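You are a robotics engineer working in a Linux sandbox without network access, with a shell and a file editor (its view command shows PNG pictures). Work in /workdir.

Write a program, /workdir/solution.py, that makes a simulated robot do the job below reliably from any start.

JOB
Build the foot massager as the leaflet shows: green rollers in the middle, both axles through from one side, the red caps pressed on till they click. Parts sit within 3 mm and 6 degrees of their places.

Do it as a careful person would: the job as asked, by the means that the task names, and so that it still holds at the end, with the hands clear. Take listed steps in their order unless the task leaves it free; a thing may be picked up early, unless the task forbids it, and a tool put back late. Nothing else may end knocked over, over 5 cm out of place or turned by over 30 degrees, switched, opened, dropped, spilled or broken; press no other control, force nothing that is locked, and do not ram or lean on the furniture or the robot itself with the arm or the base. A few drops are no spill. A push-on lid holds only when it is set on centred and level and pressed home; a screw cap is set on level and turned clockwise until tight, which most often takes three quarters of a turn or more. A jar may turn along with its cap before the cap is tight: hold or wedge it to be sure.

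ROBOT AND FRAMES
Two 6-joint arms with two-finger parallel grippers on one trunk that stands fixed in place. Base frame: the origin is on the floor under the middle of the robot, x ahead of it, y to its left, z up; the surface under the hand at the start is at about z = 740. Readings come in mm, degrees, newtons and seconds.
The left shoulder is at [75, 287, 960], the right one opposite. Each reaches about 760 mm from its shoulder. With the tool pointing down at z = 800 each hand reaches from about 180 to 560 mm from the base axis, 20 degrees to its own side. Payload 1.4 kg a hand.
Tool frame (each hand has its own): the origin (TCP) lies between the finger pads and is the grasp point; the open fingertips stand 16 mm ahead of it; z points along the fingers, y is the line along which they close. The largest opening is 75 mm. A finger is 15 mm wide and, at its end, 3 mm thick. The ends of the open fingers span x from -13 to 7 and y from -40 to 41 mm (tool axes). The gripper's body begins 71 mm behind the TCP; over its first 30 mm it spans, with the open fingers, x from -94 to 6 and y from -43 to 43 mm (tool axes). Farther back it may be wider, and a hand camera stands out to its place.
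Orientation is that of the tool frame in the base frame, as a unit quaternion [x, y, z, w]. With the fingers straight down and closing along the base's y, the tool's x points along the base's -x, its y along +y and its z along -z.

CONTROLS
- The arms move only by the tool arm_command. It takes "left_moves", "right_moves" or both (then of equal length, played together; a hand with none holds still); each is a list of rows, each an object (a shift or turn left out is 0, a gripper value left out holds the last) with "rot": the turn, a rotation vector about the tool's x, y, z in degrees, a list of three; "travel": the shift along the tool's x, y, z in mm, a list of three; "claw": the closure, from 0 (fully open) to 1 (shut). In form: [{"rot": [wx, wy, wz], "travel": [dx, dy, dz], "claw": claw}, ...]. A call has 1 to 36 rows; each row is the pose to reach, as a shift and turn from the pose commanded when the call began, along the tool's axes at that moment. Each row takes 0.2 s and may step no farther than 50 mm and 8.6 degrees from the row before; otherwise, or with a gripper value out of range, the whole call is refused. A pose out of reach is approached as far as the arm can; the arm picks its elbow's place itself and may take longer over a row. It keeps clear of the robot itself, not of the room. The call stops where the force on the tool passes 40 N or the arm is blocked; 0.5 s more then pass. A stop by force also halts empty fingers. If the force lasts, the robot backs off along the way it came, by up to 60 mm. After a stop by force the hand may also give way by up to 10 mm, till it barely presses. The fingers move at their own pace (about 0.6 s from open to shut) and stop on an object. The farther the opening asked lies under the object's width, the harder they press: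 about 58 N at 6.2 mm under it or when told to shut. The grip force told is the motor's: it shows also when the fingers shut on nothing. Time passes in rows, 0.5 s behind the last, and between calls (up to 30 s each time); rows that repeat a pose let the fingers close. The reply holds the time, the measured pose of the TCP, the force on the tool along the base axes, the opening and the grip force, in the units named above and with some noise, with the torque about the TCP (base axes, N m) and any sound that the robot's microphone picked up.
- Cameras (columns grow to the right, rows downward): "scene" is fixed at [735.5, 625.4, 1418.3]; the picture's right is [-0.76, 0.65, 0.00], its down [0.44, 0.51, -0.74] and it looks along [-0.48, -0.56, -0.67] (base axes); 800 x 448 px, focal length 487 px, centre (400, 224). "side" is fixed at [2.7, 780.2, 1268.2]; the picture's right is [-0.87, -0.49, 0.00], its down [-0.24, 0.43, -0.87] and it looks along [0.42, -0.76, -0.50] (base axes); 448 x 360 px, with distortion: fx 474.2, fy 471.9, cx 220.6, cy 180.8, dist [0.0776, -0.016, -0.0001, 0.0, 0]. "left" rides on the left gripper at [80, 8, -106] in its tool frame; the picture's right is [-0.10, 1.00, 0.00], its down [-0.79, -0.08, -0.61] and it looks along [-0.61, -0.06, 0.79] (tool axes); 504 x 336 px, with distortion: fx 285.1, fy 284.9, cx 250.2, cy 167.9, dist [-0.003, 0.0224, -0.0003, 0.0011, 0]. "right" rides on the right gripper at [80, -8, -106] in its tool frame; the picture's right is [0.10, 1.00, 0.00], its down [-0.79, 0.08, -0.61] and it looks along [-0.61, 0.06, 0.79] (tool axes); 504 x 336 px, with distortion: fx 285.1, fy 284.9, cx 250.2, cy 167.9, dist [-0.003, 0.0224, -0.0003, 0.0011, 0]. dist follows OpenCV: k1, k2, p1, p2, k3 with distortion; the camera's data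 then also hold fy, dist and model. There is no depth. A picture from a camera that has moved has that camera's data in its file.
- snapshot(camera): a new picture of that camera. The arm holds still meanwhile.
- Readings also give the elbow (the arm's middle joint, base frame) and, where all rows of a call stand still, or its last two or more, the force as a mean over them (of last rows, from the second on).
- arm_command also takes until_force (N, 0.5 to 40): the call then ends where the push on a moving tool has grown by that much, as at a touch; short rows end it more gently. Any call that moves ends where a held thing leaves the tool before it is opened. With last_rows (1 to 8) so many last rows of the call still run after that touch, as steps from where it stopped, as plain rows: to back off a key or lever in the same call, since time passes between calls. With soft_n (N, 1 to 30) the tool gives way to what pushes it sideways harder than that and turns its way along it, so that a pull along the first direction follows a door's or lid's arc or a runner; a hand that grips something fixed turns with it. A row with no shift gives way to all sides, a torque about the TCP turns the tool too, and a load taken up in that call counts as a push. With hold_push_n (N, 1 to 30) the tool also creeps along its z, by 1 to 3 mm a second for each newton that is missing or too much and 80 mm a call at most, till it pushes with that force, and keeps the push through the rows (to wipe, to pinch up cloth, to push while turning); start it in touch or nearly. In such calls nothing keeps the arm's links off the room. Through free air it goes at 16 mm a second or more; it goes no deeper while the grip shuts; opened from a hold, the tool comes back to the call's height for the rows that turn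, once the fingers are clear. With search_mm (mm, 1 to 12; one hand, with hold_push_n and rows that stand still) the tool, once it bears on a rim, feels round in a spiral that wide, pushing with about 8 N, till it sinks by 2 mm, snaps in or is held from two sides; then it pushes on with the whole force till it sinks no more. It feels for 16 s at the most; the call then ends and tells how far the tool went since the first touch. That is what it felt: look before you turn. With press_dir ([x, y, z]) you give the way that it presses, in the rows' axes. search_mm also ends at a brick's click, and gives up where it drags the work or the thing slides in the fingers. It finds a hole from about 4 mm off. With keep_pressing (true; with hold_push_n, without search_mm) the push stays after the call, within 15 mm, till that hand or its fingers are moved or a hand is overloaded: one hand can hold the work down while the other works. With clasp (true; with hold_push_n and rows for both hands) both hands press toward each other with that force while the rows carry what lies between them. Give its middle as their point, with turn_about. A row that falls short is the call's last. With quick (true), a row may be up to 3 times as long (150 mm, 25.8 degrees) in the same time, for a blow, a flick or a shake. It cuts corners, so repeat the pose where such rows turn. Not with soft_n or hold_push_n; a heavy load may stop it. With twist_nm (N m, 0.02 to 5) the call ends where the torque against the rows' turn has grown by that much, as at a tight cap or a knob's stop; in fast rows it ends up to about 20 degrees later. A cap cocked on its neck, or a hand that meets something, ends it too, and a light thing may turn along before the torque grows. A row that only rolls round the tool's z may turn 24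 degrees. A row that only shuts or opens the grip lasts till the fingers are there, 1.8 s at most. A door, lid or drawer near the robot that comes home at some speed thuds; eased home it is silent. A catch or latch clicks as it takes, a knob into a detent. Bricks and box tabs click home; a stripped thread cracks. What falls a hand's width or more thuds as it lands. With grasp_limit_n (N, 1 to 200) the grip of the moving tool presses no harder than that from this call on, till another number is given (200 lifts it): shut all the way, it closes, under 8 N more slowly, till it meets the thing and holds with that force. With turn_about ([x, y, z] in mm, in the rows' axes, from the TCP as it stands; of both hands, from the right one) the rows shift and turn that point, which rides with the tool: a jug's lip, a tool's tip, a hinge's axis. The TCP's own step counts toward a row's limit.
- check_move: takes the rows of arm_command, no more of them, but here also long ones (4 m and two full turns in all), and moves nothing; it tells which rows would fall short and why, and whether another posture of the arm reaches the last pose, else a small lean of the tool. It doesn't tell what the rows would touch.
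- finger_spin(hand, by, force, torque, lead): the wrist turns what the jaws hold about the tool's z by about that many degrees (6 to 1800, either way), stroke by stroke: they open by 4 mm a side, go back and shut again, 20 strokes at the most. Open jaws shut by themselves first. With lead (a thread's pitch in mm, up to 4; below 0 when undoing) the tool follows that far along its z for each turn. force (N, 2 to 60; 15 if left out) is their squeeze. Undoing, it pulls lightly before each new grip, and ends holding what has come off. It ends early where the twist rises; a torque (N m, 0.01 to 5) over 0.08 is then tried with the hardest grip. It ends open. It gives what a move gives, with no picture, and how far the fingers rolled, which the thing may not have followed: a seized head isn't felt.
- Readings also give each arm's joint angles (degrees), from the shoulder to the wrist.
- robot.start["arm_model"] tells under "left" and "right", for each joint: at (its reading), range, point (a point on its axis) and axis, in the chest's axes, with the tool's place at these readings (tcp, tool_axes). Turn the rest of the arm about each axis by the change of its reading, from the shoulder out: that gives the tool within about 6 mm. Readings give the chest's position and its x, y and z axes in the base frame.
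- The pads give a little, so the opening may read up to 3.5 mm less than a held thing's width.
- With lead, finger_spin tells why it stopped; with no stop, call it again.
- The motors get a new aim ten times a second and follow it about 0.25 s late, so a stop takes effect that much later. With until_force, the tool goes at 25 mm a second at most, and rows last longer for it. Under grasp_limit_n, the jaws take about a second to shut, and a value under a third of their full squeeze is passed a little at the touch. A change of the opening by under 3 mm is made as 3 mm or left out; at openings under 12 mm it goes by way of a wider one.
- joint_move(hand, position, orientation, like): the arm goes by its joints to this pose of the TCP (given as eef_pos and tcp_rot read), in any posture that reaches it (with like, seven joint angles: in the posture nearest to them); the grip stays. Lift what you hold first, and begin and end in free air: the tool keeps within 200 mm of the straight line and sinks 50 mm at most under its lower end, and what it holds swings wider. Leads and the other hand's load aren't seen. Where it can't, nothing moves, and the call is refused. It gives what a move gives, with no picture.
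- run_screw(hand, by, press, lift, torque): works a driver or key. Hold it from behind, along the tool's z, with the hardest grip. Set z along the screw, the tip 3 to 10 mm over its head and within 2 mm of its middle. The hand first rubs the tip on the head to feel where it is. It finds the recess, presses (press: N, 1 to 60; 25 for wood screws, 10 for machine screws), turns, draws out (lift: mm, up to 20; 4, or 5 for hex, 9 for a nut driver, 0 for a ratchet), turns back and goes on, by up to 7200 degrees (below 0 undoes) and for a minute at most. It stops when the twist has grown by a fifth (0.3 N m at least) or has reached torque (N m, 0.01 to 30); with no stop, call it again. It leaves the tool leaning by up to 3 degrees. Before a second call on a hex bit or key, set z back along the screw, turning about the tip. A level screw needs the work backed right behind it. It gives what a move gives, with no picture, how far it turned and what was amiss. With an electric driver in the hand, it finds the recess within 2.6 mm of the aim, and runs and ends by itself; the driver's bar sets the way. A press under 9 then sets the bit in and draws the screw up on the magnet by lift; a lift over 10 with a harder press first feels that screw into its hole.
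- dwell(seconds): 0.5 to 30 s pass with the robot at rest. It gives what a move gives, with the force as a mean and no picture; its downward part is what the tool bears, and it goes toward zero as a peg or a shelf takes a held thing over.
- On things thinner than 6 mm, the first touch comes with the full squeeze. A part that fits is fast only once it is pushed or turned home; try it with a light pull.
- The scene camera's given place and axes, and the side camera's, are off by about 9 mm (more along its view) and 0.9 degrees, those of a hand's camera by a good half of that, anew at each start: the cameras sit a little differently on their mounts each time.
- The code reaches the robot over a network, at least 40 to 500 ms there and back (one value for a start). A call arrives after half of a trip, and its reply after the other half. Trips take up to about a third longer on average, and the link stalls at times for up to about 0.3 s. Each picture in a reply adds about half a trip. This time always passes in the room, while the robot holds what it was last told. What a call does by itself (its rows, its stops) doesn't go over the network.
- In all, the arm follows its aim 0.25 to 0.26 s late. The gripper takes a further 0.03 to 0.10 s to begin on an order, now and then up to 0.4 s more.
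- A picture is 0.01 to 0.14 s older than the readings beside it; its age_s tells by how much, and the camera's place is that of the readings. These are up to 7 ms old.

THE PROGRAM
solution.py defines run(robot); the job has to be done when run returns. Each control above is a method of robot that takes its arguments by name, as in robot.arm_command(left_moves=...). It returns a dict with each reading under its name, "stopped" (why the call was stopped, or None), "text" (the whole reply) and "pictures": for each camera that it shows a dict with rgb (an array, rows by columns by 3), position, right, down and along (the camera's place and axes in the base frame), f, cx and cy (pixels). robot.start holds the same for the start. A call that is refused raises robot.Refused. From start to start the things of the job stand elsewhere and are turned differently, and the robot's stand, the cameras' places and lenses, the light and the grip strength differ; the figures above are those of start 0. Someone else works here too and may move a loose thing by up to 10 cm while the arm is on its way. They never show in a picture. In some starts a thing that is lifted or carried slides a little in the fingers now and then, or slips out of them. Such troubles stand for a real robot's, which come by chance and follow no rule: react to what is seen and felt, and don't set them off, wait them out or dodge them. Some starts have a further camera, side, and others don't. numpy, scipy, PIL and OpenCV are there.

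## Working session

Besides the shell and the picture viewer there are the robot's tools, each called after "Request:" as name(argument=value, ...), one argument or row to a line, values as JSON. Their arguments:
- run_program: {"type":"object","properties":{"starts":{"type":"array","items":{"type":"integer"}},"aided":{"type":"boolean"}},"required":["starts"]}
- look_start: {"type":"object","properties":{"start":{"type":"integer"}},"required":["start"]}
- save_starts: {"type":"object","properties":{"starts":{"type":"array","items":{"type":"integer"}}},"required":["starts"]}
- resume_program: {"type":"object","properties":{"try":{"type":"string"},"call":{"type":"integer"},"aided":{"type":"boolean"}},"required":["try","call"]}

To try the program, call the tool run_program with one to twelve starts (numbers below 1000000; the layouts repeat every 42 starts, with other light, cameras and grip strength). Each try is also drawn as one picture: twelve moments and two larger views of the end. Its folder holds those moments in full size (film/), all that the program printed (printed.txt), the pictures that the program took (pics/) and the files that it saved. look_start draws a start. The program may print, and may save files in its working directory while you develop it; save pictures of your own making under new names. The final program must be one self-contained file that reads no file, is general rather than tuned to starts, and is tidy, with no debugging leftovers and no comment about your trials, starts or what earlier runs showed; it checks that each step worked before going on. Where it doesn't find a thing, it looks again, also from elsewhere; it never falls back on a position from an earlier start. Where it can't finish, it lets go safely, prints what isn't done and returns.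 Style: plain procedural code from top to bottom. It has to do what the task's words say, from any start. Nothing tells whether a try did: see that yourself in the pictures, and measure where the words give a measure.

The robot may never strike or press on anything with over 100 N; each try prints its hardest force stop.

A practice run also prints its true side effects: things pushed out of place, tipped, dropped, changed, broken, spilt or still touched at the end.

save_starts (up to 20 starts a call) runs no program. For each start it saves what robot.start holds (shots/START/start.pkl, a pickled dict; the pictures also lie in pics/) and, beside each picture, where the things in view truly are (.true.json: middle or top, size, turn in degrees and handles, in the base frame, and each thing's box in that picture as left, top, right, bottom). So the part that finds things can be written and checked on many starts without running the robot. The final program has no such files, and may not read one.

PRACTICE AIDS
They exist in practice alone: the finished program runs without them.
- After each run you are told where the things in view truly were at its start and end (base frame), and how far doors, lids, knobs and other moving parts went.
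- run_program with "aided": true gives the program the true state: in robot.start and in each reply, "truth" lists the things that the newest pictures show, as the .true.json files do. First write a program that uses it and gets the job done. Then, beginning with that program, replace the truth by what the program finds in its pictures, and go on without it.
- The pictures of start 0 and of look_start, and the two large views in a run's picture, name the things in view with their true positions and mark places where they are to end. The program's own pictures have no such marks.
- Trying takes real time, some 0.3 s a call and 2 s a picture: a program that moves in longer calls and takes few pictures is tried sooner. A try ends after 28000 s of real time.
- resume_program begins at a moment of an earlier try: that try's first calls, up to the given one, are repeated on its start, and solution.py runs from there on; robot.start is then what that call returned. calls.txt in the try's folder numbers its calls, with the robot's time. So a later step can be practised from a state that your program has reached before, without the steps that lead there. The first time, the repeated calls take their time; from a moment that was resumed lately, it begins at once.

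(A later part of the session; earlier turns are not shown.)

```bash
cd /workdir && cat src/c_vision.py src/d_calibration.py
```

```text
# ---------------------------------------------------------------- pictures

def prepare(hand, given):
    """Balance a picture on the blue of the table and sort its pixels by colour."""
    arm = arms[hand]
    rgb = np.asarray(given["rgb"], np.float32)
    smooth = cv2.GaussianBlur(rgb, (0, 0), 0.9) + 2
    red, blue = np.log(smooth[..., 0] / smooth[..., 1]), np.log(smooth[..., 2] / smooth[..., 1])
    lit = smooth[..., 1] > 45
    if "cast" in arm:
        table = lit & (np.hypot(red - arm["cast"][0], blue - arm["cast"][1]) < 0.08)
    else:
        table = lit & (blue - red > np.percentile((blue - red)[lit], 96) - 0.1)
    if "cast" not in arm or table.mean() > 0.15:
        found = np.array([np.median(red[table]), np.median(blue[table]), np.median(smooth[..., 1][table])])
        arm["cast"] = 0.7 * arm.get("cast", found) + 0.3 * found
    red_cast, blue_cast = arm["cast"][0] + 0.19, arm["cast"][1] - 0.18
    red, blue = red - red_cast, blue - blue_cast
    label = np.full(red.shape, GREY, np.uint8)
    label[(blue - red > 0.2) & (blue > 0.05)] = TABLE
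    label[(red - blue > 0.3) & (red > 0.05)] = WOOD
    label[(red > 0.12 - 0.52 * blue) & (red > 0.24) & (blue < -0.05)] = BROWN
    label[red > 0.58 - 0.25 * blue] = RED
    label[(red < -0.16) & (blue < -0.22)] = GREEN
    label[smooth.max(axis=2) < 18] = DARK
    q = inverse(hand, given_camera(given) @ inv(arm["mount"]), arm["q"])
    return aim(dict(hand=hand, label=label, q=arm["q"] if q is None else q + arm["play"],
                    fingers=fingers(arm["gap"]),
                    rgb=rgb * np.exp([-red_cast, 0, -blue_cast]).astype(np.float32),
                    light=smooth[..., 1] / np.float32(arm["cast"][2]),
                    focus=np.array([given["f"], given.get("fy", given["f"])]),
                    centre=np.array([given["cx"], given["cy"]]), dist=np.array(given.get("dist", np.zeros(5)))))


def aim(view):
    """Work out from the present calibration where a picture was taken."""
    view["tool"] = tool(view["hand"], view["q"])
    view["camera"] = view["tool"] @ mount(view["hand"])
    view["eye"] = inv(view["camera"])
    return view


def mask_gripper(view):
    """Mark the hand's own fingers, whose glossy faces mirror the table."""
    own = area(view, view["tool"], view["fingers"]) | area(view, view["tool"], PALM)
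    view["label"][(cv2.erode(own, np.ones((3, 3), np.uint8)) > 0) & (view["label"] == TABLE)] = GREY
    view["gripper"] = cv2.dilate(own, np.ones((9, 9), np.uint8)) > 0
    return view


def snap(hand):
    return mask_gripper(prepare(hand, world["robot"].snapshot(camera=hand)["pictures"][hand]))


def pixels(view, points):
    points = apply(view["eye"], points)
    depth = np.maximum(points[..., 2], 5.0)
    x, y = points[..., 0] / depth, points[..., 1] / depth
    k1, k2, p1, p2, k3 = view["dist"]
    r = np.minimum(x * x + y * y, 1.5)
    scale = 1 + r * (k1 + r * (k2 + r * k3))
    return np.stack([x * scale + 2 * p1 * x * y + p2 * (r + 2 * x * x),
                     y * scale + p1 * (r + 2 * y * y) + 2 * p2 * x * y], -1) * view["focus"] + view["centre"]


def lookup(image, uv, outside=0):
    """Values of an image at the nearest pixels."""
    column, row = np.round(uv[..., 0]).astype(int), np.round(uv[..., 1]).astype(int)
    inside = (column >= 0) & (column < image.shape[1]) & (row >= 0) & (row < image.shape[0])
    return np.where(inside, image[row * inside, column * inside], outside)


def area(view, place, shape):
    """The pixels that a shape covers."""
    covered = np.zeros(view["label"].shape, np.uint8)
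    for corners, _ in shape["solids"]:
        uv = np.round(np.clip(pixels(view, apply(place, corners)), -9999, 9999)).astype(np.int32)
        cv2.fillConvexPoly(covered, cv2.convexHull(uv), 1)
    return covered


def coloured(view, place, shape, blockers):
    """The share of a shape's pixels, apart from those of the blockers, that have its colour."""
    own = (area(view, place, shape) > 0) & ~view["gripper"]
    for blocker in blockers:
        own &= area(view, *blocker) == 0
    return np.isin(view["label"][own], shape["inside"]).sum() / (own.sum() + 20)


def hidden(view, points, blockers):
    """Which points lie behind one of the posed shapes."""
    behind = np.zeros(len(points), bool)
    for place, shape in blockers:
        origin = apply(inv(place), view["camera"][:3, 3])
        rays = apply(inv(place), points) - origin
        for _, planes in shape["solids"]:
            rate = rays @ planes[:, :3].T + 1e-9
            crossing = (1.2 - planes[:, :3] @ origin - planes[:, 3]) / rate
            behind |= np.where(rate < 0, crossing, 0).max(1) < np.where(rate > 0, crossing, 1).min(1)
    return behind


# ---------------------------------------------------------------- fitting outlines

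NUDGES = np.array([to_pose(0.01 * row) for row in np.vstack([np.zeros(6), np.eye(6)])])
VIEW_ERROR = np.diag(np.square([0.7, 0.7, 0.7, 0.15, 0.15, 0.15]))


def outline(view, place, shape, blockers=()):
    """The visible points of a shape's outline, in its own frame, with their normals in the picture."""
    hulls = []
    for corners, _ in shape["solids"]:
        uv = pixels(view, apply(place, corners))
        order = cv2.convexHull(uv.astype(np.float32), returnPoints=False)[:, 0]
        edge = np.roll(uv[order], -1, 0) - uv[order]
        length = np.maximum(norm(edge, axis=1), 1e-6)
        hulls.append((corners[order], uv[order], length, edge[:, ::-1] * [1, -1] / length[:, None]))
    points, normals = [], []
    for i, (corners, _, length, normal) in enumerate(hulls):
        ends = np.cumsum(length)
        along = np.arange(0, ends[-1], max(3.0, ends[-1] / 400))
        k = np.searchsorted(ends, along)
        share = ((ends[k] - along) / length[k])[:, None]
        point = corners[k] * share + np.roll(corners, -1, 0)[k] * (1 - share)
        beyond = pixels(view, apply(place, point)) + 2 * normal[k]
        keep = np.ones(len(k), bool)
        for j, (_, uv, _, out) in enumerate(hulls):
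            if j != i:
                keep &= (beyond @ out.T - (uv * out).sum(1)).max(1) > 1
        points.append(point[keep])
        normals.append(normal[k][keep])
    points, normals = np.concatenate(points), np.concatenate(normals)
    placed = apply(place, points)
    keep = ~hidden(view, placed, blockers) & (lookup(view["light"], pixels(view, placed)) > 0)
    return points[keep], normals[keep]


def find_edges(view, uv, normals, shape, reach):
    """Along each normal, the offset of the nearest change from an inside to an outside colour."""
    steps = np.arange(-reach - 4, reach + 4.1, 0.5)
    lines = (uv[:, None] + steps[:, None] * normals[:, None]).astype(np.float32)
    label = lookup(view["label"], lines, 255)
    count = len(steps) - 16
    within, without = np.isin(label, shape["inside"]), np.isin(label, shape["outside"])
    votes = np.minimum(sum(within[:, i:i + count].astype(int) for i in range(1, 6)),
                       sum(without[:, i:i + count].astype(int) for i in range(11, 16)))
    sharp = sum(within[:, i:i + count].astype(int) + without[:, 16 - i:16 - i + count] for i in range(1, 8))
    score = np.where(votes >= 4, sharp - 4 * abs(steps[8:-8]) / reach, -9)
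    best = score.argmax(1)
    rows = np.arange(len(uv))
    colour = cv2.remap(view["rgb"], lines[..., 0], lines[..., 1], cv2.INTER_LINEAR)
    window = colour[rows[:, None], best[:, None] + np.arange(2, 15)]
    window = window - 0.85 * window.mean(2, keepdims=True)
    first, last = window[:, :2].mean(1, keepdims=True), window[:, -2:].mean(1, keepdims=True)
    share = ((window - last) * (first - last)).sum(2) / (((first - last) ** 2).sum(2) + 1e-6)
    offset = steps[best + 3] - 0.25 + 0.5 * np.clip(share[:, 1:-1], -0.2, 1.2).sum(1)
    return np.where(score[rows, best] > -9, offset, np.nan)


def clearance(points, bodies):
    """Roughly the least distance from these points to the posed shapes."""
    least = 50.0
    for place, shape in bodies:
        local = apply(inv(place), points)
        for corners, planes in shape["solids"]:
            near = local[((local > corners.min(0) - least) & (local < corners.max(0) + least)).all(1)]
            least = (near @ planes[:, :3].T + planes[:, 3]).max(1).min(initial=max(least, 0))
            if least <= 0:
                return 0.0
    return least


def gripper_of(view):
    return [(view["tool"], view["fingers"]), (view["tool"], PALM)]


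def fit(view, place, shape, spread, reaches, blockers=None):
    """Move a shape until its outline lies on the picture's edges.

    spread says how far it may move along and about its own axes, reaches how many pixels away
    edges are sought in each round. Gives the pose, the number of outline points that lie on an
    edge, their share beside those that the colours contradict and the pose's information matrix.
    """
    blockers = gripper_of(view) if blockers is None else blockers
    prior, stiff = place, np.diag(1 / np.square(spread))
    for reach in reaches:
        points, normals = outline(view, place, shape, blockers)
        uv = pixels(view, apply(place, points))
        offset = find_edges(view, uv, normals, shape, reach) if len(points) else np.array([])
        seen = ~np.isnan(offset)
        wrong = (np.isin(lookup(view["label"], uv - 3 * normals), shape["outside"])
                 | np.isin(lookup(view["label"], uv + 4 * normals), shape["inside"]))
        if seen.sum() < 6:
            return dict(place=prior, agree=0, share=0.0, information=np.zeros((6, 6)))
        points, normals = points[seen], normals[seen]
        target = (uv[seen] * normals).sum(1) + offset[seen]
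        scale = max(shape["rough"], reach / 5)
        for _ in range(4):
            now = (pixels(view, apply_each(place @ NUDGES, points)) * normals).sum(2)
            slope, error = (now[1:] - now[0]) / 0.01, target - now[0]
            weight = 1 / (1 + (error / scale) ** 2) / (2.5 * scale) ** 2
            information = (slope * weight) @ slope.T
            pull = slope @ (error * weight) - stiff @ to_step(inv(prior) @ place)
            place = place @ to_pose(np.linalg.solve(information + stiff, pull))
    near = abs(error) < 2 * scale
    wrong[seen] = ~near
    return dict(place=place, agree=near.sum(), share=near.sum() / (near.sum() + wrong.sum()), information=information)


def fuse(place, spread, fits):
    """Join fits that began at the same pose, allowing for an error in each camera's place."""
    stiff = np.diag(1 / np.square(spread))
    total, pull = stiff.copy(), np.zeros(6)
    for found in fits:
        soften = inv(np.eye(6) + found["information"] @ VIEW_ERROR)
        total += soften @ found["information"]
        pull += soften @ (found["information"] + stiff) @ to_step(inv(place) @ found["place"])
    return place @ to_pose(np.linalg.solve(total, pull))


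def slide(view, place, shape, reach):
    """Shift a shape, at its height, to where it covers its own colour best. Also gives a score."""
    body = area(view, place, shape)
    if body.sum() < 20:
        return place, -np.inf
    rim = cv2.dilate(body, np.ones((11, 11), np.uint8)) - body
    x, y, width, height = cv2.boundingRect(body + rim)
    own = (np.isin(view["label"], shape["inside"]) & ~view["gripper"]).astype(np.float32)
    foreign = (np.isin(view["label"], shape["outside"]) & ~view["gripper"]).astype(np.float32)
    score = 0
    for image, stencil in ((0.5 * own - foreign, body), (0.5 * (foreign - own), rim)):
        image = np.pad(image, reach)[y:y + height + 2 * reach, x:x + width + 2 * reach]
        score = score + cv2.matchTemplate(image, stencil[y:y + height, x:x + width].astype(np.float32), cv2.TM_CCORR)
    row, column = np.unravel_index(score.argmax(), score.shape)
    ray = apply(view["eye"], place[:3, 3])
    ray[:2] += (np.array([column, row]) - reach) / view["focus"] * ray[2]
    ray = view["camera"][:3, :3] @ ray
    origin = view["camera"][:3, 3]
    return pose(place[:3, :3], origin + ray * (place[2, 3] - origin[2]) / ray[2]), score.max() / body.sum()


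# ---------------------------------------------------------------- calibration

ZERO_SPREAD = np.array([1.0, 1.0, 1.0, 3.0, 3.0, 3.0])
MOUNT_SPREAD = np.array([3.5, 3.5, 6.5, 0.35, 0.35, 0.35])
BASE_SPREAD = np.array([7.0, 7.0, 3.0, 0.4, 0.5, 0.01])


def sight_fingers(view):
    """Find from the fingers' outline how the camera sits on its hand."""
    arm = arms[view["hand"]]
    found = fit(view, view["tool"], view["fingers"], [5, 5, 5, 0.5, 0.5, 0.5], [30, 20, 12, 8, 5, 3, 3, 2],
                [(view["tool"] @ shift(z=11), PALM)])
    if found["agree"] >= 60:
        arm["mount_error"] = to_step(inv(arm["mount"]) @ inv(found["place"]) @ view["camera"])
        world["sightings"].append(dict(hand=view["hand"], q=view["q"], stand=None,
                                       seen=view["eye"] @ found["place"], information=found["information"]))


def sight_frame(view, found):
    """Keep a fit of the frame for the calibration."""
    soften = inv(np.eye(6) + found["information"] @ VIEW_ERROR)
    world["sightings"].append(dict(hand=view["hand"], q=view["q"], stand=len(world["stands"]) - 1,
                                   seen=view["eye"] @ found["place"], information=soften @ found["information"]))


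def on_table(x, y, yaw):
    return flat(x, y, TABLE_Z, yaw)


def calibrate():
    """Solve for each arm's joint zeros, camera mount and base, and for the places where the frame stood."""
    stands = world["stands"]
    keys = ("zero", "mount_error", "base_error")
    spread = np.r_[np.tile(np.r_[ZERO_SPREAD, MOUNT_SPREAD, BASE_SPREAD], 2), np.full(3 * len(stands), 1e3)]
    for _ in range(4):
        total = np.diag(spread ** -2.0)
        pull = -np.concatenate([arms[hand][key] for hand in HANDS for key in keys] + [np.zeros(3)] * len(stands))
        pull /= spread ** 2
        for sighting in world["sightings"]:
            hand, stand = sighting["hand"], sighting["stand"]
            arm, first = arms[hand], 18 * HANDS.index(hand)
            now, axes, points = chain(hand, sighting["q"] + arm["zero"], arm["base"])
            camera = now @ mount(hand)
            seen = camera @ sighting["seen"]
            slope = np.zeros((6, len(spread)))
            slope[:3, first + 6:first + 9] = camera[:3, :3]
            slope[:, first + 9:first + 12] = jacobian(camera[:3, :3].T, camera[:3, 3], seen[:3, 3])
            if stand is not None:
                slope[:, first:first + 6] = jacobian(axes, points, seen[:3, 3])
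                slope[:3, first + 12:first + 15] = np.eye(3)
                slope[:, first + 15:first + 18] = jacobian(np.eye(3), points[0], seen[:3, 3])
                slope[[0, 1, 5], 36 + 3 * stand + np.arange(3)] = -1
            slope = np.kron(np.eye(2), seen[:3, :3].T) @ slope
            error = to_step(inv(seen) @ (now if stand is None else on_table(*stands[stand])))
            sighting["misfit"] = error @ sighting["information"] @ error  #D
            weight = sighting["information"] / (1 + error @ sighting["information"] @ error / 40)
            total += slope.T @ weight @ slope
            pull += slope.T @ weight @ error
        step = np.linalg.solve(total, pull)
        for arm, parts in zip(map(arms.get, HANDS), step[:36].reshape(2, 3, 6)):
            for key, part in zip(keys, parts):
                arm[key] += part
            arm["base"] = shift(*arm["points"][0]) @ to_pose(arm["base_error"]) @ shift(*-arm["points"][0])
        for stand, part in zip(stands, step[36:].reshape(-1, 3)):
            stand += part
    for view in world["views"]:
        aim(view)
    world["frame"] = on_table(*stands[-1])
```

```bash
cd /workdir && cat src/f_survey.py src/g_parts.py
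```

```text
# ---------------------------------------------------------------- the frame's place

def fit_frame(view, place):
    """Fit the frame against the table, or against the floor as well where that shows much more of it."""
    fits = []
    for shape, worth in ((FRAME, 1), (dict(FRAME, outside=[TABLE, GREY]), 0.6)):
        found = fit(view, place, shape, [20, 20, 20, 4, 4, 4], [10, 8, 6, 4, 3, 2, 2])
        upright = found["place"][2, 2] > np.cos(10 * RAD) and abs(found["place"][2, 3] - TABLE_Z) < 35
        good = upright and found["agree"] * worth > 45 and found["share"] > 0.68
        fits.append(dict(found, shape=shape, score=good * worth * found["agree"] * found["share"]))
        if fits[0]["score"] > 100:
            break
    return max(fits, key=lambda each: each["score"])


def spot_frame(view):
    """The best fit of the frame anywhere in a picture."""
    wood = seen_from_above(view, TABLE_Z + 30) == WOOD
    density = cv2.blur(wood.astype(np.float32), (27, 27))
    guesses = []
    for x, y in peaks(density, 0.35, 70)[:5]:
        tried = [slide(view, on_table(x, y, yaw), FRAME, 35) for yaw in range(0, 180, 12)]
        guesses += sorted(tried, key=lambda each: -each[1])[:3]
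    fits = [fit_frame(view, place) for place, _ in sorted(guesses, key=lambda each: -each[1])[:7]]
    return max(fits, key=lambda found: found["score"], default=dict(score=0))


def add_stand(place):
    """Begin a new place of the frame, which the sightings from now on refine."""
    if all(sighting["stand"] != len(world["stands"]) - 1 for sighting in world["sightings"]):
        del world["stands"][-1:]
    world["stands"].append(np.array([place[0, 3], place[1, 3], yaw_of(place)]))
    world["frame"] = on_table(*world["stands"][-1])


def trained(hand):
    """Whether an arm has seen the frame often enough to be calibrated."""
    return sum(sighting["hand"] == hand for sighting in world["sightings"]) > 4


def take_in_frame(view):
    """Find the frame in a picture, where it was or anywhere else, and calibrate with it.

    The picture's camera is then put where it saw the frame from, for measuring what lies near that.
    """
    expected = world["frame"]
    found = fit_frame(view, expected)
    if found["score"] < 100:
        found = max(found, fit_frame(view, slide(view, expected, FRAME, 50)[0]), key=lambda each: each["score"])
    if not found["score"]:
        found = spot_frame(view)
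    if not found["score"]:
        say("frame not in view"); show(view, [(expected, FRAME)], "noframe")  #D
        return False
    if (inv(expected) @ found["place"])[0, 0] < 0:
        flip = np.diag([-1, -1, 1, -1, -1, 1])
        found.update(place=found["place"] @ turn(z=180), information=flip @ found["information"] @ flip)
    say("frame seen", view["hand"], found["agree"], found["share"], to_step(inv(expected) @ found["place"]))  #D
    if not close(expected, found["place"], *((9, 3) if trained(view["hand"]) else (60, 12))):
        add_stand(found["place"])
    sight_frame(view, found)
    calibrate()
    anchor(view, fit(aim(view), world["frame"], found["shape"], [2, 2, 1.5, 0.4, 0.4, 0.5], [6, 4, 3, 2])["place"])
    return True


def anchor(view, seen):
    """Move a picture's camera so that the frame, seen at this pose, comes to its known place."""
    for key in ("tool", "camera"):
        view[key] = world["frame"] @ inv(seen) @ view[key]
    view["eye"] = inv(view["camera"])


def study_frame(hand, count):
    """Look at the frame from all round, which calibrates the arm near it."""
    park(OTHER[hand])
    for i, swerve in enumerate(np.linspace(-95, 95, count)):
        middle = apply(world["frame"], (0, 0, 25))
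        view = look(hand, middle, bearing(hand, middle) + swerve, (15, 42)[i % 2], (310, 280)[i % 2])
        if view:
            world["views"].append(view)
            take_in_frame(view)


# ---------------------------------------------------------------- a map of the table

CELL = 4.0
MAP_CORNER = np.array([100.0, -600.0])
GRID = np.stack(np.meshgrid(np.arange(100, 860, CELL), np.arange(-600, 700, CELL), indexing="ij"), -1)
UNSEEN = 255


def on_map(layer, points, outside=0):
    return lookup(layer, ((np.asarray(points)[..., :2] - MAP_CORNER) / CELL)[..., ::-1], outside)


def seen_from_above(view, height):
    """The picture's colours laid on the map, as if everything were at this height."""
    points = np.dstack([GRID, np.full(GRID.shape[:2], height)])
    label = lookup(np.where(view["gripper"], UNSEEN, view["label"]), pixels(view, points), UNSEEN)
    return np.where(norm(points - view["camera"][:3, 3], axis=2) < 560, label, UNSEEN)


def peaks(layer, least, apart):
    """The places of a map's highest values, the best first."""
    layer, found = layer.copy(), []
    while layer.max() > least and len(found) < 12:
        found.append(GRID[np.unravel_index(layer.argmax(), layer.shape)])
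        layer[norm(GRID - found[-1], axis=2) < apart] = least
    return found


def distance_to(cells):
    return ndimage.distance_transform_edt(~cells) * CELL - CELL / 2


def map_table(doubt):
    """Maps of the distance to the bare table's end, to the tray and rack, and to the leaflet."""
    labels = []
    for view in world["views"]:
        frame = cv2.dilate(area(view, world["frame"], FRAME), np.ones((9, 9), np.uint8)) > 0
        labels.append(seen_from_above(dict(view, gripper=view["gripper"] | frame), TABLE_Z))
    labels = np.array(labels)
    seen = (labels != UNSEEN).sum(0)
    bare = (labels == TABLE).sum(0) > seen / 4
    bare |= (seen == 0) & (norm(GRID - world["frame"][:2, 3], axis=2) < 140)
    bare = ndimage.binary_opening(bare, np.ones((3, 3)))
    paper = cv2.blur(np.isin(labels, (GREY, DARK)).sum(0) / np.maximum(seen, 1) * ~bare, (13, 13)) > 0.5
    paper = ndimage.binary_dilation(paper & (np.cumsum(bare, 0) > 15), iterations=3) & ~bare
    behind = np.cumsum(paper, 0) > 0
    wooden = np.isin(labels, (WOOD, BROWN, RED, GREEN)).sum(0) > seen / 2
    world["room"] = distance_to(~bare | behind)
    world["stock"] = distance_to(ndimage.binary_opening(wooden & ~bare & ~behind, np.ones((2, 2))))
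    world["leaflet"] = distance_to(behind) - doubt


def clear_of_leaflet(points):
    """The leaflet leans away from the robot, so there is more room higher up."""
    if "leaflet" not in world:
        return True
    height = points[:, 2:] - TABLE_Z
    room = on_map(world["leaflet"], points - height * [0.4, 0, 0], 99)
    return bool(((room > 10) | (height[:, 0] > 285)).all())


def survey(hand):
    """Pictures of this hand's half of the table."""
    park(OTHER[hand])
    side = SIDE[hand]
    spots = [(290, 340, 22, 0), (290, 90, 22, 0), (440, 90, 24, 0), (440, 330, 24, 0),
             (590, 330, 40, 0), (590, 90, 40, 0)]
    views = [look(hand, (x, side * y + 50, TABLE_Z), heading, tilt, 350) for x, y, tilt, heading in spots]
    views = [view for view in views if view]
    world["views"] += views
    return views


def find_frame(views):
    found, view = max(((spot_frame(view), view) for view in views), key=lambda each: each[0]["score"])
    say("spotted", found["score"], found.get("place", np.eye(4))[:3, 3])  #D
    if found["score"]:
        add_stand(found["place"])
        sight_frame(view, found)
        calibrate()
    return found["score"] > 0


# ---------------------------------------------------------------- finding the parts

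COLOUR = {"brown": BROWN, "green": GREEN, "cap": RED, "axle": DARK}
RADIUS = {"brown": ROLLER_RADIUS, "green": ROLLER_RADIUS, "cap": KNOB, "axle": KNOB}
COUNT = {"brown": 4, "green": 2, "cap": 2, "axle": 2}
APART = {"brown": 33, "green": 33, "cap": 16.5, "axle": 30}     # anything nearer is the same part, or its shadow
LOOSE = [8, 8, 5, 0.01, 5, 12]        # how far a part may be from a first guess


def place_of(part):
    return world["frame"] @ part["seat"] if "seat" in part else part["place"]


def middle_of(part):
    """The middle of a part, or of an axle's head."""
    return apply(place_of(part), (-HEAD_LENGTH / 2 * (part["kind"] == "axle"), 0, 0))


def seated(kinds=SHAPES, row=None):
    return [part for part in world["parts"]
            if part["kind"] in kinds and "seat" in part and row in (None, np.sign(part["seat"][1, 3]))]


def loose(kinds=SHAPES):
    return [part for part in world["parts"] if part["kind"] in kinds and "seat" not in part]


def bodies_of(parts):
    return [(place_of(part), SHAPES[part["kind"]]) for part in parts]


def things(but=None):
    """The frame and the parts that aren't in a hand, as posed shapes."""
    return [(world["frame"], FRAME)] + bodies_of(part for part in world["parts"] if part is not but)


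def without_twins(view, kind, bodies):
    """The picture with other parts of this kind blanked out, as their colour would blend with its own."""
    for place, shape in bodies:
        if shape is SHAPES[kind]:
            twin = cv2.dilate(area(view, place, shape), np.ones((5, 5), np.uint8)) > 0
            view = dict(view, label=np.where(twin & np.isin(view["label"], shape["inside"]), UNSEEN, view["label"]))
    return view


def shows(view, point):
    uv = pixels(view, point)
    return lookup(~view["gripper"], uv, False) and norm(point - view["camera"][:3, 3]) < 480


def fit_part(views, place, kind, spread, blockers, rounds=([8, 6, 4], [4, 3, 2])):
    """Fit a part in several pictures at once."""
    shape, views = SHAPES[kind], [without_twins(view, kind, blockers) for view in views]
    for reaches in rounds:
        fits = [fit(view, place, shape, spread, reaches, gripper_of(view) + blockers) for view in views]
        place = fuse(place, spread, [found for found in fits if found["share"] > 0.4])
    agree = sum(found["agree"] for found in fits)
    share = sum(found["agree"] * found["share"] for found in fits) / max(agree, 1)
    return dict(kind=kind, place=place, agree=agree, share=share,
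                sure=sum(found["agree"] >= 12 and found["share"] > 0.55 for found in fits))


def laid_flat(kind, place, tilt):
    """A roller or a cap that is seen tilted by less than this is taken to lie flat."""
    if kind != "axle" and abs(place[2, 0]) < np.sin(tilt * RAD):
        return flat(*place[:3, 3], yaw_of(place))
    return level(place)


def aligned(a, b):
    return a[:3, 0] @ b[:3, 0] > np.cos(30 * RAD)


def refit(views, part):
    """Fit a loose part in close pictures, starting from several guesses near where it was thought to lie.

    From afar, a roller or a cap looks much the same however it is turned.
    """
    kind, blockers, lying = part["kind"], things(part), laid_flat(part["kind"], part["place"], 20)
    views = [without_twins(view, kind, blockers) for view in views]
    turns = [turn(z=yaw) for yaw in ((0, 3, -3) if kind == "axle" else (0, 15, -15, 50, -50, 90))]
    guesses = [slide(view, lying @ each, SHAPES[kind], reach)[0]
               for view in views for reach in (12, 32) for each in turns + [turn(y=90)] * (kind != "axle")]
    best = max((fit_part(views, guess, kind, [6, 6, 4, 0.01, 1, 8], blockers) for guess in guesses),
               key=lambda found: found["agree"] * found["share"] * (1 if aligned(found["place"], lying) else 0.85))
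    found = fit_part(views, best["place"], kind, [6, 6, 4, 0.01, 6, 8], blockers)
    return dict(found, place=laid_flat(kind, found["place"], 5))


def spots_of(views, kind):
    """Points at which the pictures agree on a patch of the part's colour and size."""
    height, size = TABLE_Z + RADIUS[kind] + 7, RADIUS[kind] / CELL
    if kind == "axle":
        views = [dict(view, label=np.where((view["label"] == GREY) & (view["light"] < 0.6), DARK, view["label"]))
                 for view in views]
    labels = np.array([seen_from_above(view, height) for view in views])
    share = (labels == COLOUR[kind]).sum(0) / ((labels != UNSEEN).sum(0) + 0.3)
    patches = cv2.GaussianBlur(share, (0, 0), 0.5 * size) - 0.9 * cv2.GaussianBlur(share, (0, 0), 1.5 * size)
    bare = world["room"] > 0
    off_table = (np.cumsum(bare, 0) < 3) | (distance_to(bare) > (20 if kind == "axle" else 120))
    patches[off_table | (world["leaflet"] < 5)] = 0
    return [np.r_[spot, height] for spot in peaks(patches, 0.15, 1.6 * RADIUS[kind])]


def shaft_directions(views, head):
    """The two likeliest directions of a shaft from this head: a grey streak with other colours on both sides."""
    yaws = np.arange(0, 360, 1.5)
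    line = [(x, y, 0) for y in (0, 10, -10) for x in range(20, 170, 5)]
    points = np.array([apply(flat(*head, yaw), line) for yaw in yaws])
    score = np.zeros(len(yaws))
    for view in views:
        grey = cv2.dilate(np.isin(view["label"], (GREY, DARK)).astype(np.uint8), np.ones((3, 3)))
        grey = lookup(grey, pixels(view, points), 1).reshape(len(yaws), 3, -1)
        score += (grey[:, 0] * (1 - grey[:, 1:].max(1))).sum(1)
    best = yaws[score.argmax()]
    return best, yaws[np.where(abs(wrap(yaws - best)) > 6, score, -1).argmax()]


def hollow(view, face):
    """Whether the end face of a cap, which looks along this pose's x, has a hole in it."""
    circle = np.array([(0, np.cos(a), np.sin(a)) for a in np.arange(0, 360, 30) * RAD])
    middle, rim = (np.median(lookup(view["rgb"][..., 0], pixels(view, apply(face, radius * circle))))
                   for radius in (1.5, 7))
    say("   hollow", middle, rim)  #D
    return middle < 0.7 * rim


def identify(views, kind, spot):
    """The pose of a part near this point, however it lies, or None."""
    views = sorted((view for view in views if shows(view, spot)), key=lambda view: norm(spot - view["camera"][:3, 3]))
    views = [view for view in views if view["hand"] == views[0]["hand"]]
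    if not views:
        return None
    if kind == "axle":
        guesses = [flat(*spot, yaw) @ shift(x=HEAD_LENGTH / 2) for yaw in shaft_directions(views[:3], spot)]
    else:
        guesses = [flat(*spot, yaw) for yaw in range(0, 180, 30)] + [shift(*spot) @ turn(y=-90)]
    if kind != "axle" and len(views) > 1:
        guesses += [shift(z=25) @ flat(*spot, yaw) @ turn(y=-45) for yaw in range(0, 360, 45)]
    best = max((fit_part(views[:3], guess, kind, LOOSE, things()[:1] + bodies_of(seated())) for guess in guesses),
               key=lambda each: each["agree"] * each["share"] ** 2 * (1 if abs(each["place"][2, 0]) < 0.35 else 0.7))
    place = best["place"]
    slanted = 0.35 < abs(place[2, 0]) < 0.9
    say("   identify", kind, spot, len(views), best["agree"], best["share"], best["sure"], place[:3, 3], place[:3, 0] * 10)  #D
    if best["sure"] < min(2 + slanted, len(views)) or not -10 < place[2, 3] - TABLE_Z - RADIUS[kind] < 60:
        return None
    if kind == "cap" and place[1, 0] < 0:
        place = place @ turn(z=180)
    return laid_flat(kind, place, 15)


def doubled(part):
    """Whether a part is an axle that is known already, mistaken end for end."""
    shaft = apply(part["place"], [(SHAFT_LENGTH / 2, 0, 0)])
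    return part["kind"] == "axle" and clearance(shaft, bodies_of(loose(["axle"]))) < 6


def register(views, kind):
    """Note the loose parts of a kind that these pictures show, in place of those thought to be there."""
    world["parts"] = [part for part in world["parts"] if part["kind"] != kind or "seat" in part
                      or sum(shows(view, part["place"][:3, 3]) for view in views) < 2]

    def new(point):
        return all(norm(point - middle_of(part)) > APART[kind] for part in loose([kind]) + seated([kind]))

    views = [without_twins(view, kind, bodies_of(seated())) for view in views]
    for spot in spots_of(views, kind) if views else ():
        part = dict(kind=kind, place=identify(views, kind, spot) if new(spot) else None)
        if part["place"] is not None and new(middle_of(part)) and not doubled(part):
            world["parts"].append(part)
```

```bash
cd /workdir && cat src/h_frame.py src/k_main.py
```

```text
# ---------------------------------------------------------------- grips and the place of work

# The tool's pose on a level part. The axle is held with the camera on the side of its tip, and the
# cap high up, above the slats of its cradle.
HOLD = {"brown": shift(-5, 0, 5) @ downward(0, 20), "green": shift(-5, 0, 5) @ downward(0, 20),
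        "cap": shift(-10, 0, 11.5) @ downward(0, 35), "axle": shift(-12, 0, 7) @ downward(180, -15)}
BACKING = shift(-21, 0, 6) @ downward(0, 35)     # on the head of a seated axle
WORKER = {"brown": "right", "green": "right", "cap": "right", "axle": "left"}
LEANS = (0, 8, -8, 16, -16, 24, -24, 32, -32)
AMPLE_ROOM = 9                                   # degrees from a joint's stop
ROWS = (1, -1)
ROLLERS = ("brown", "green")
PITCH = 40.7                                     # from one roller to the next
OUTER_SEAT = CHEEK_IN - ROLLER_LENGTH / 2        # of a roller that touches its cheek
AXLE_TRAVEL = SHAFT_LENGTH + 18
FOOTPRINT = np.array([(x, y, 0) for x in np.linspace(-76, 76, 9) for y in np.linspace(-70, 70, 9)])
CORRIDOR = np.array([(x, y, 0) for x in np.arange(-280, -76, 12) for y in np.linspace(-53, 53, 9)])
ENDS = np.array([(x, y, 0) for x in (-100, -88, 88, 100) for y in np.linspace(-53, 53, 9)])
LONGEST_LEVER = 395                              # at which a shoulder can still press a cap on


def seat(kind, row, x=0.0):
    """A part's place in the frame, whose x is the way that the axles go in. x shifts the part along it."""
    if kind == "axle":
        return shift(x - CHEEK_OUT, row * ROW, BORE)
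    if kind == "cap":
        return shift(x + CHEEK_OUT + CAP_LENGTH / 2, row * ROW, BORE + 0.5) @ turn(z=180)
    return shift(x, row * ROW, BORE - 1) @ turn(z=180)


def room_for(hand, tools, gap, bodies=()):
    """Degrees that the joints have to spare at these poses, or 0 if the hand would touch something."""
    room = 90.0
    for each in tools:
        q = joints_for(hand, each)
        if q is None:
            return 0.0
        room = min(room, joint_room(hand, q))
    points = np.vstack([apply(each, hand_points(gap)) for each in tools])
    return room if aloft(points, TABLE_Z) and clearance(points, bodies) > 0 else 0.0


def lean_merit(hand, places, hold, gap, bodies, lean):
    """How well the hand can hold a part at these places, rolled by lean about its axis, or 0 if not at all.

    The hand has to get there from above the first of them.
    """
    above = shift(z=max(0, CLEAR_HEIGHT + 6 + ROLLER_RADIUS - places[0][2, 3])) @ places[0]
    above, *tools = (place @ turn(x=lean) @ hold for place in (above, *places))
    room = room_for(hand, tools, gap, bodies)
    if room > 3:
        room = min(room, 2 * room_for(hand, [raised(hand, above)], gap) - 4)
    return min(room, AMPLE_ROOM) + 0.3 * (40 - abs(lean)) if room > 3 else 0


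def best_lean(hand, places, hold, gap=45, bodies=()):
    """The roll about a part's axis, as slight as leaves the joints some room, for holding it there, or None."""
    best, most = None, 0
    for lean in LEANS:
        if most >= AMPLE_ROOM + 0.3 * (40 - abs(lean)):
            break
        merit = lean_merit(hand, places, hold, gap, bodies, lean)
        if merit > most:
            best, most = lean, merit
    return best


def lean_at(hand, seats, hold, gap=45, bodies=()):
    """The lean for working at these places in the frame. A finger may graze the bodies if it has to."""
    places = [world["frame"] @ each for each in seats]
    for avoided in (bodies, ()):
        lean = best_lean(hand, places, hold, gap, avoided)
        if lean is not None:
            return lean
    raise Mishap("the " + hand + " hand has no room at the frame")


def threaded():
    return len(seated(["axle"])) == len(ROWS)


def within_reach(frame, spare):
    """Whether the hands can fit every part with the frame standing there, with some lean to spare."""
    jobs = [("left", "axle", HOLD["axle"], -AXLE_TRAVEL - 10, 10, 32),
            ("right", "brown", HOLD["brown"], OUTER_SEAT, -OUTER_SEAT, 16),
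            ("right", "cap", HOLD["cap"], 40, -10, 24), ("left", "axle", BACKING, -25, 10, 32)]
    for (hand, kind, hold, first, last, most), row in itertools.product(jobs[threaded():], ROWS):
        lean = best_lean(hand, [frame @ seat(kind, row, x) for x in (first, last)], hold)
        if lean is None or abs(lean) > most - spare:
            return False
    return True


def obstacles():
    """A map of the distance to the tray, the rack, the leaflet and the loose parts."""
    layer = np.minimum(world["stock"], world["leaflet"] - 10)
    for part in loose():
        shaft = [(apply(part["place"], (x, 0, 0)), 4) for x in range(0, 171, 8) if part["kind"] == "axle"]
        for point, radius in [(middle_of(part), 1.2 * RADIUS[part["kind"]] + part.get("berth", 0))] + shaft:
            layer = np.minimum(layer, norm(GRID - point[:2], axis=2) - radius)
    return layer


def leverage(frames):
    """The longest lever that a push along an axle has about a shoulder, for each place of the frame."""
    return ROW + np.max([abs(((frames[:, :2, 3] - arms[hand]["points"][0, :2]) * frames[:, :2, 1]).sum(1))
                         for hand in HANDS], 0)


def work_cost(frames):
    """How unsuitable places of the frame are: far from the shoulders, askew, cramped, or far to draw it to."""
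    layer = obstacles()
    rim = on_map(world["room"], apply_each(frames, 0.8 * FOOTPRINT)).min(1)
    room, ends = (on_map(layer, apply_each(frames, points), 99).min(1)
                  for points in (FOOTPRINT, ENDS if threaded() else CORRIDOR))
    cost = (wrap(np.arctan2(frames[:, 1, 0], frames[:, 0, 0]) / RAD + 95) / 20) ** 2
    cost += threaded() * (np.maximum(leverage(frames) - LONGEST_LEVER + 40, 0) / 20) ** 2
    cost += bool(seated()) * (norm(frames[:, :2, 3] - world["frame"][:2, 3], axis=1) / 80) ** 2
    for hand, xs in (("left", (-100, -100 if threaded() else -270)), ("right", (-20, 100))):
        grips = apply_each(frames, np.array([(x, row * ROW, 0) for x in xs for row in ROWS]))
        cost += (np.maximum(norm(grips[..., :2] - arms[hand]["points"][0, :2], axis=2).max(1) - 380, 0) / 70) ** 2
    cost += sum((np.maximum(ample - have, 0) / 15) ** 2 for ample, have in ((50, rim), (35, room), (28, ends)))
    return np.where((rim > 5) & (room > 6) & (ends > 4), cost, np.inf)


def choose_work_place():
    frames = np.array([on_table(x, y, yaw) for x in range(280, 620, 10) for y in range(-120, 240, 10)
                       for yaw in range(-130, -69, 5)])
    cost = work_cost(frames)
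    best = np.argsort(cost)[:min(300, np.isfinite(cost).sum())]
    for _, spare, i in sorted((cost[i] - spare / 2, spare, i) for i in best for spare in (8, 0)):
        if within_reach(frames[i], spare):
            say("work place", frames[i][:2, 3], yaw_of(frames[i]), cost[i], cost.min(), spare)  #D
            return frames[i]
    raise Mishap("there is no place to work within reach of both hands")


# ---------------------------------------------------------------- moving the frame

CHEEK_HOLDS = [shift(side * (CHEEK_IN + CHEEK_OUT) / 2, 0, 40) @ downward(heading, pitch)
               for side in (1, -1) for heading in (90, -90) for pitch in (0, 15, 30, -15)]
CHEEK_GAP = 44
HALTS = ((1, 1), (1, 0.5), (0.5, 0.5), (1, 0), (0.5, 0))      # shares of the way and of the turn


def carry_plan(goal):
    """A hand, its hold on a cheek and the frame's places on the way to the goal, or to a halt before it.

    A frame with parts in it is taken by the top of the cheek, and drawn over the table.
    """
    start, room, loaded = world["frame"], obstacles(), bool(seated())
    spin = wrap(yaw_of(goal) - yaw_of(start), 360 if loaded else 180)
    spins = [spin] if loaded else [spin, spin - 180 * np.sign(spin)]
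    holds = [shift(z=17 * loaded) @ hold for hold in CHEEK_HOLDS]
    for (shifted, turned), whole, delay in itertools.product(HALTS, spins, (1, 3)):
        places = [flat(*(start[:3, 3] + (goal - start)[:3, 3] * shifted * share),
                       yaw_of(start) + whole * turned * share ** delay) for share in np.linspace(0, 1, 9)]
        footprints = np.array([apply(place, FOOTPRINT) for place in places])
        least = min(12, on_map(world["leaflet"], footprints[0]).min() - 3)
        if on_map(world["leaflet"], footprints).min() < least or on_map(room, footprints[-1]).min() < 6:
            continue
        if on_map(world["room"], apply(places[-1], 0.8 * FOOTPRINT)).min() < 5:
            continue
        lift = shift(z=0 if loaded else 14 if on_map(room, footprints[1:]).min() > 8 else 62)
        places = [start] + [lift @ place for place in places] + places[-1:]
        stops = [shift(z=45) @ start, *places, shift(z=45) @ places[-1]]
        options = [(room_for(hand, [place @ hold for place in stops], 45), hand, hold)
                   for hand in HANDS if not arms[hand]["held"] for hold in holds
                   if clearance(apply(start @ hold, hand_points(CHEEK_GAP)), things()[1:]) > 0]
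        options = [(min(15, spare) - 25 * hold[2, 2], hand, hold) for spare, hand, hold in options if spare]
        if options:
            say("carry", shifted, turned, whole, delay, lift[2, 3], max(options, key=lambda option: option[0])[:2], max(options, key=lambda option: option[0])[2][:3, 2])  #D
            return *max(options, key=lambda option: option[0])[1:], places
    raise Mishap("neither hand can move the frame")


def touched_frame(place=None):
    """The frame may have moved: the next pictures tell afresh where it stands."""
    add_stand(world["frame"] if place is None else place)


def see_frame(hand, heading=None, x=0):
    """Look at the frame, from further sides if need be, and over the whole table at last."""
    park(OTHER[hand])
    middle = apply(world["frame"], (x, 0, 25))
    heading = bearing(hand, middle) if heading is None else heading
    for swerve, tilt, distance in ((0, 25, 285), (40, 20, 380), (-40, 20, 380)):
        view = look(hand, middle, heading + swerve, tilt, distance, 23)
        if view and take_in_frame(view):
            return view
    if not find_frame(survey(hand) + survey(OTHER[hand])):
        raise Mishap("the frame is not to be seen")
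    raise Mishap("the frame has moved far")


def haul(hand, q):
    """Reach these joint angles against the table's friction, and then let up."""
    arm = arms[hand]
    for _ in range(4):
        if gap_between(tool(hand), tool(hand, q))[0] > 4:
            command({hand: list(np.linspace(arm["aim"], arm["aim"] + 0.7 * (q - arm["q"]), 4)[1:])}, 1)
    command({hand: list(np.linspace(arm["aim"], arm["q"] + arm["droop"], 4)[1:])}, 1)


def carry_frame(goal):
    hand, hold, places = carry_plan(goal)
    see_frame(hand, yaw_of(places[0] @ hold @ turn(y=180)))
    if not close(places[0], world["frame"], 15, 8):
        return
    grasp = world["frame"] @ hold
    travel(hand, shift(z=45) @ grasp)
    set_gap(hand, CHEEK_GAP)
    settle(hand, shift(z=45) @ grasp, 2)
    touched_frame()
    if creep(hand, grasp, 15) and shut(hand, CHEEK_OUT - CHEEK_IN):
        path = [arms[hand]["q"]]
        for place in places[1:-1]:
            path += line(hand, path[-1], place @ hold, 20)
        if not follow(hand, path[1:], touching=True):
            move(hand, pose(tool(hand)[:3, :3], np.r_[tool(hand)[:2, 3], grasp[2, 3]]), 4, touching=True)
        elif seated():
            haul(hand, path[-1])
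        else:
            move(hand, shift(z=-1.5) @ places[-1] @ hold, 3, touching=True)
        say("carried", arms[hand]["gap"], to_step(inv(places[-1] @ hold) @ tool(hand)))  #D
        touched_frame(tool(hand) @ inv(hold))
    release(hand, CHEEK_GAP, (0, 0, 45))
    see_frame(hand)


def face_frame():
    """Call that way the frame's x which leads to the robot's right."""
    if world["frame"][1, 0] > 0 and not seated():
        touched_frame(world["frame"] @ turn(z=180))


def place_frame():
    """Bring the frame to where both hands can work on it."""
    goal = choose_work_place()
    for tolerance in (1.5, 3, 5, 8, 12, 20):
        face_frame()
        now, best = work_cost(np.array([world["frame"], goal]))
        say("frame at", world["stands"][-1], "cost", now, best)  #D
        if close(world["frame"], goal, 6, 3) or now < best + tolerance and within_reach(world["frame"], 0):
            return
        carry_frame(goal)
    raise Mishap("the frame doesn't come to the place of work")


# ---------------------------------------------------------------- the job

def look_round():
    """Find the frame and the parts, and calibrate both arms.

    If one arm cannot see the frame, this is done again once the frame has been brought nearer.
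    """
    for _ in range(2):
        world["views"] = []
        if not find_frame(survey("left") + survey("right")):
            raise Mishap("the frame is not to be seen")
        map_table(25)
        for hand in ("right", "left"):
            study_frame(hand, 5)
        map_table(0)
        for kind in SHAPES:
            register(world["views"], kind)
        say("parts", [(p["kind"], p["place"][:3, 3], round(yaw_of(p["place"]))) for p in world["parts"]])  #D
        if all(map(trained, HANDS)):
            return
        place_frame()


def set_frame():
    """Stand the frame at the place of work and refine the calibration there."""
    place_frame()
    for hand in HANDS:
        study_frame(hand, 5)
    world["work place"] = world["frame"]
    say("misfits", [round(s["misfit"]) for s in world["sightings"]], [arms[h]["zero"] for h in HANDS])  #D


def build_row(row):
    fill_row(row)
    push_axle(row)


def square_frame():
    """Stand the frame where the shoulders can bear a hard push along the axles, if it can be moved."""
    if leverage(world["frame"][None]) > LONGEST_LEVER and world["misses"] < 3:
        world["misses"] += 1
        set_frame()


def check_build():
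    """Space the rollers, and see that the axles and the caps are home."""
    space_rollers()
    for hand, kind, x in (("left", "axle", -70), ("right", "cap", 70)):
        view = see_frame(hand, yaw_of(world["frame"]) + 90, x)
        for part in seated([kind]):
            out = stands_out(view, part)
            if out is None or abs(out) > 3:
                raise Mishap("the " + kind + " part isn't home")


def recover():
    """Bring both hands up from the work, and look for what they have lost."""
    lost = []
    for hand in ("right", "left"):
        arm = arms[hand]
        if arm["held"] and slipped(hand):
            lost.append((arm["held"]["kind"], hand, held_place(hand)[:3, 3]))
            arm["held"] = None
        elif arm["held"] and "put" in arm["held"]:
            lost.append((arm["held"]["kind"], hand, arm["held"]["put"][:3, 3]))
            lower_onto_table(hand, arm["held"]["put"])
        elif not arm["held"] and arm["claw"] == 1:
            set_gap(hand, min(arm["gap"] + 14, 75))
        draw_back(hand)
        if not arm["held"]:
            arm["claw"] = 0.0
    for kind, hand, near in lost:
        search(kind, hand, near)


def tidy_up():
    """Lay down a part that has been held through several mishaps, and set the frame again if it is displaced."""
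    for hand in HANDS:
        held = arms[hand]["held"]
        if held:
            held["mishaps"] = held.get("mishaps", 0) + 1
            if held["mishaps"] % 4 == 0:
                lay_aside(hand)
    if "work place" in world and (not close(world["work place"], world["frame"], 30, 10)
                                  or world["failures"] % 3 == 2 and not within_reach(world["frame"], 0)):
        set_frame()


def attempt(step, *details):
    """Do a step, afresh after each mishap. Tells whether it was done."""
    world["misses"] = 0
    for failures in range(14):
        world.update(failures=failures, views=[])
        try:
            if failures:
                recover()
            tidy_up()
            step(*details)
            return True
        except (Mishap, ValueError, world["robot"].Refused) as mishap:
            print("Mishap:", mishap)
            say("MISHAP", mishap, "\n", traceback.format_exc().split("\n")[-4:-2], truth_local()); checkpoint(f"mishap{DEV['n']}")  #D
    return False


def let_go():
    """Put down what the hands hold and take them out of the way."""
    for hand in HANDS:
        try:
            recover()
            if arms[hand]["held"]:
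                put_down(hand)
            park(hand)
        except (Mishap, ValueError, world["robot"].Refused) as mishap:
            print("Mishap:", mishap)


STEPS = [("finding the parts", look_round), ("setting the frame", set_frame),
         ("the first row of rollers and its axle", build_row, 1), ("the second row and its axle", build_row, -1),
         ("squaring the frame", square_frame), ("the first cap", press_cap, 1), ("the second cap", press_cap, -1),
         ("spacing the rollers", check_build)]


def run(robot):
    world.update(robot=robot, frame=np.eye(4), sightings=[], stands=[], views=[], parts=[], sounds=[])
    for hand in HANDS:
        set_up_arm(hand, robot.start)
    note(robot.start)
    for hand in HANDS:
        sight_fingers(prepare(hand, robot.start["pictures"][hand]))
    for i, (_, *step) in enumerate(STEPS):
        if not attempt(*step):
            print("Not done:", ", ".join(name for name, *_ in STEPS[i:]))
            break
    else:
        print("The massager is built.")
    let_go()
```

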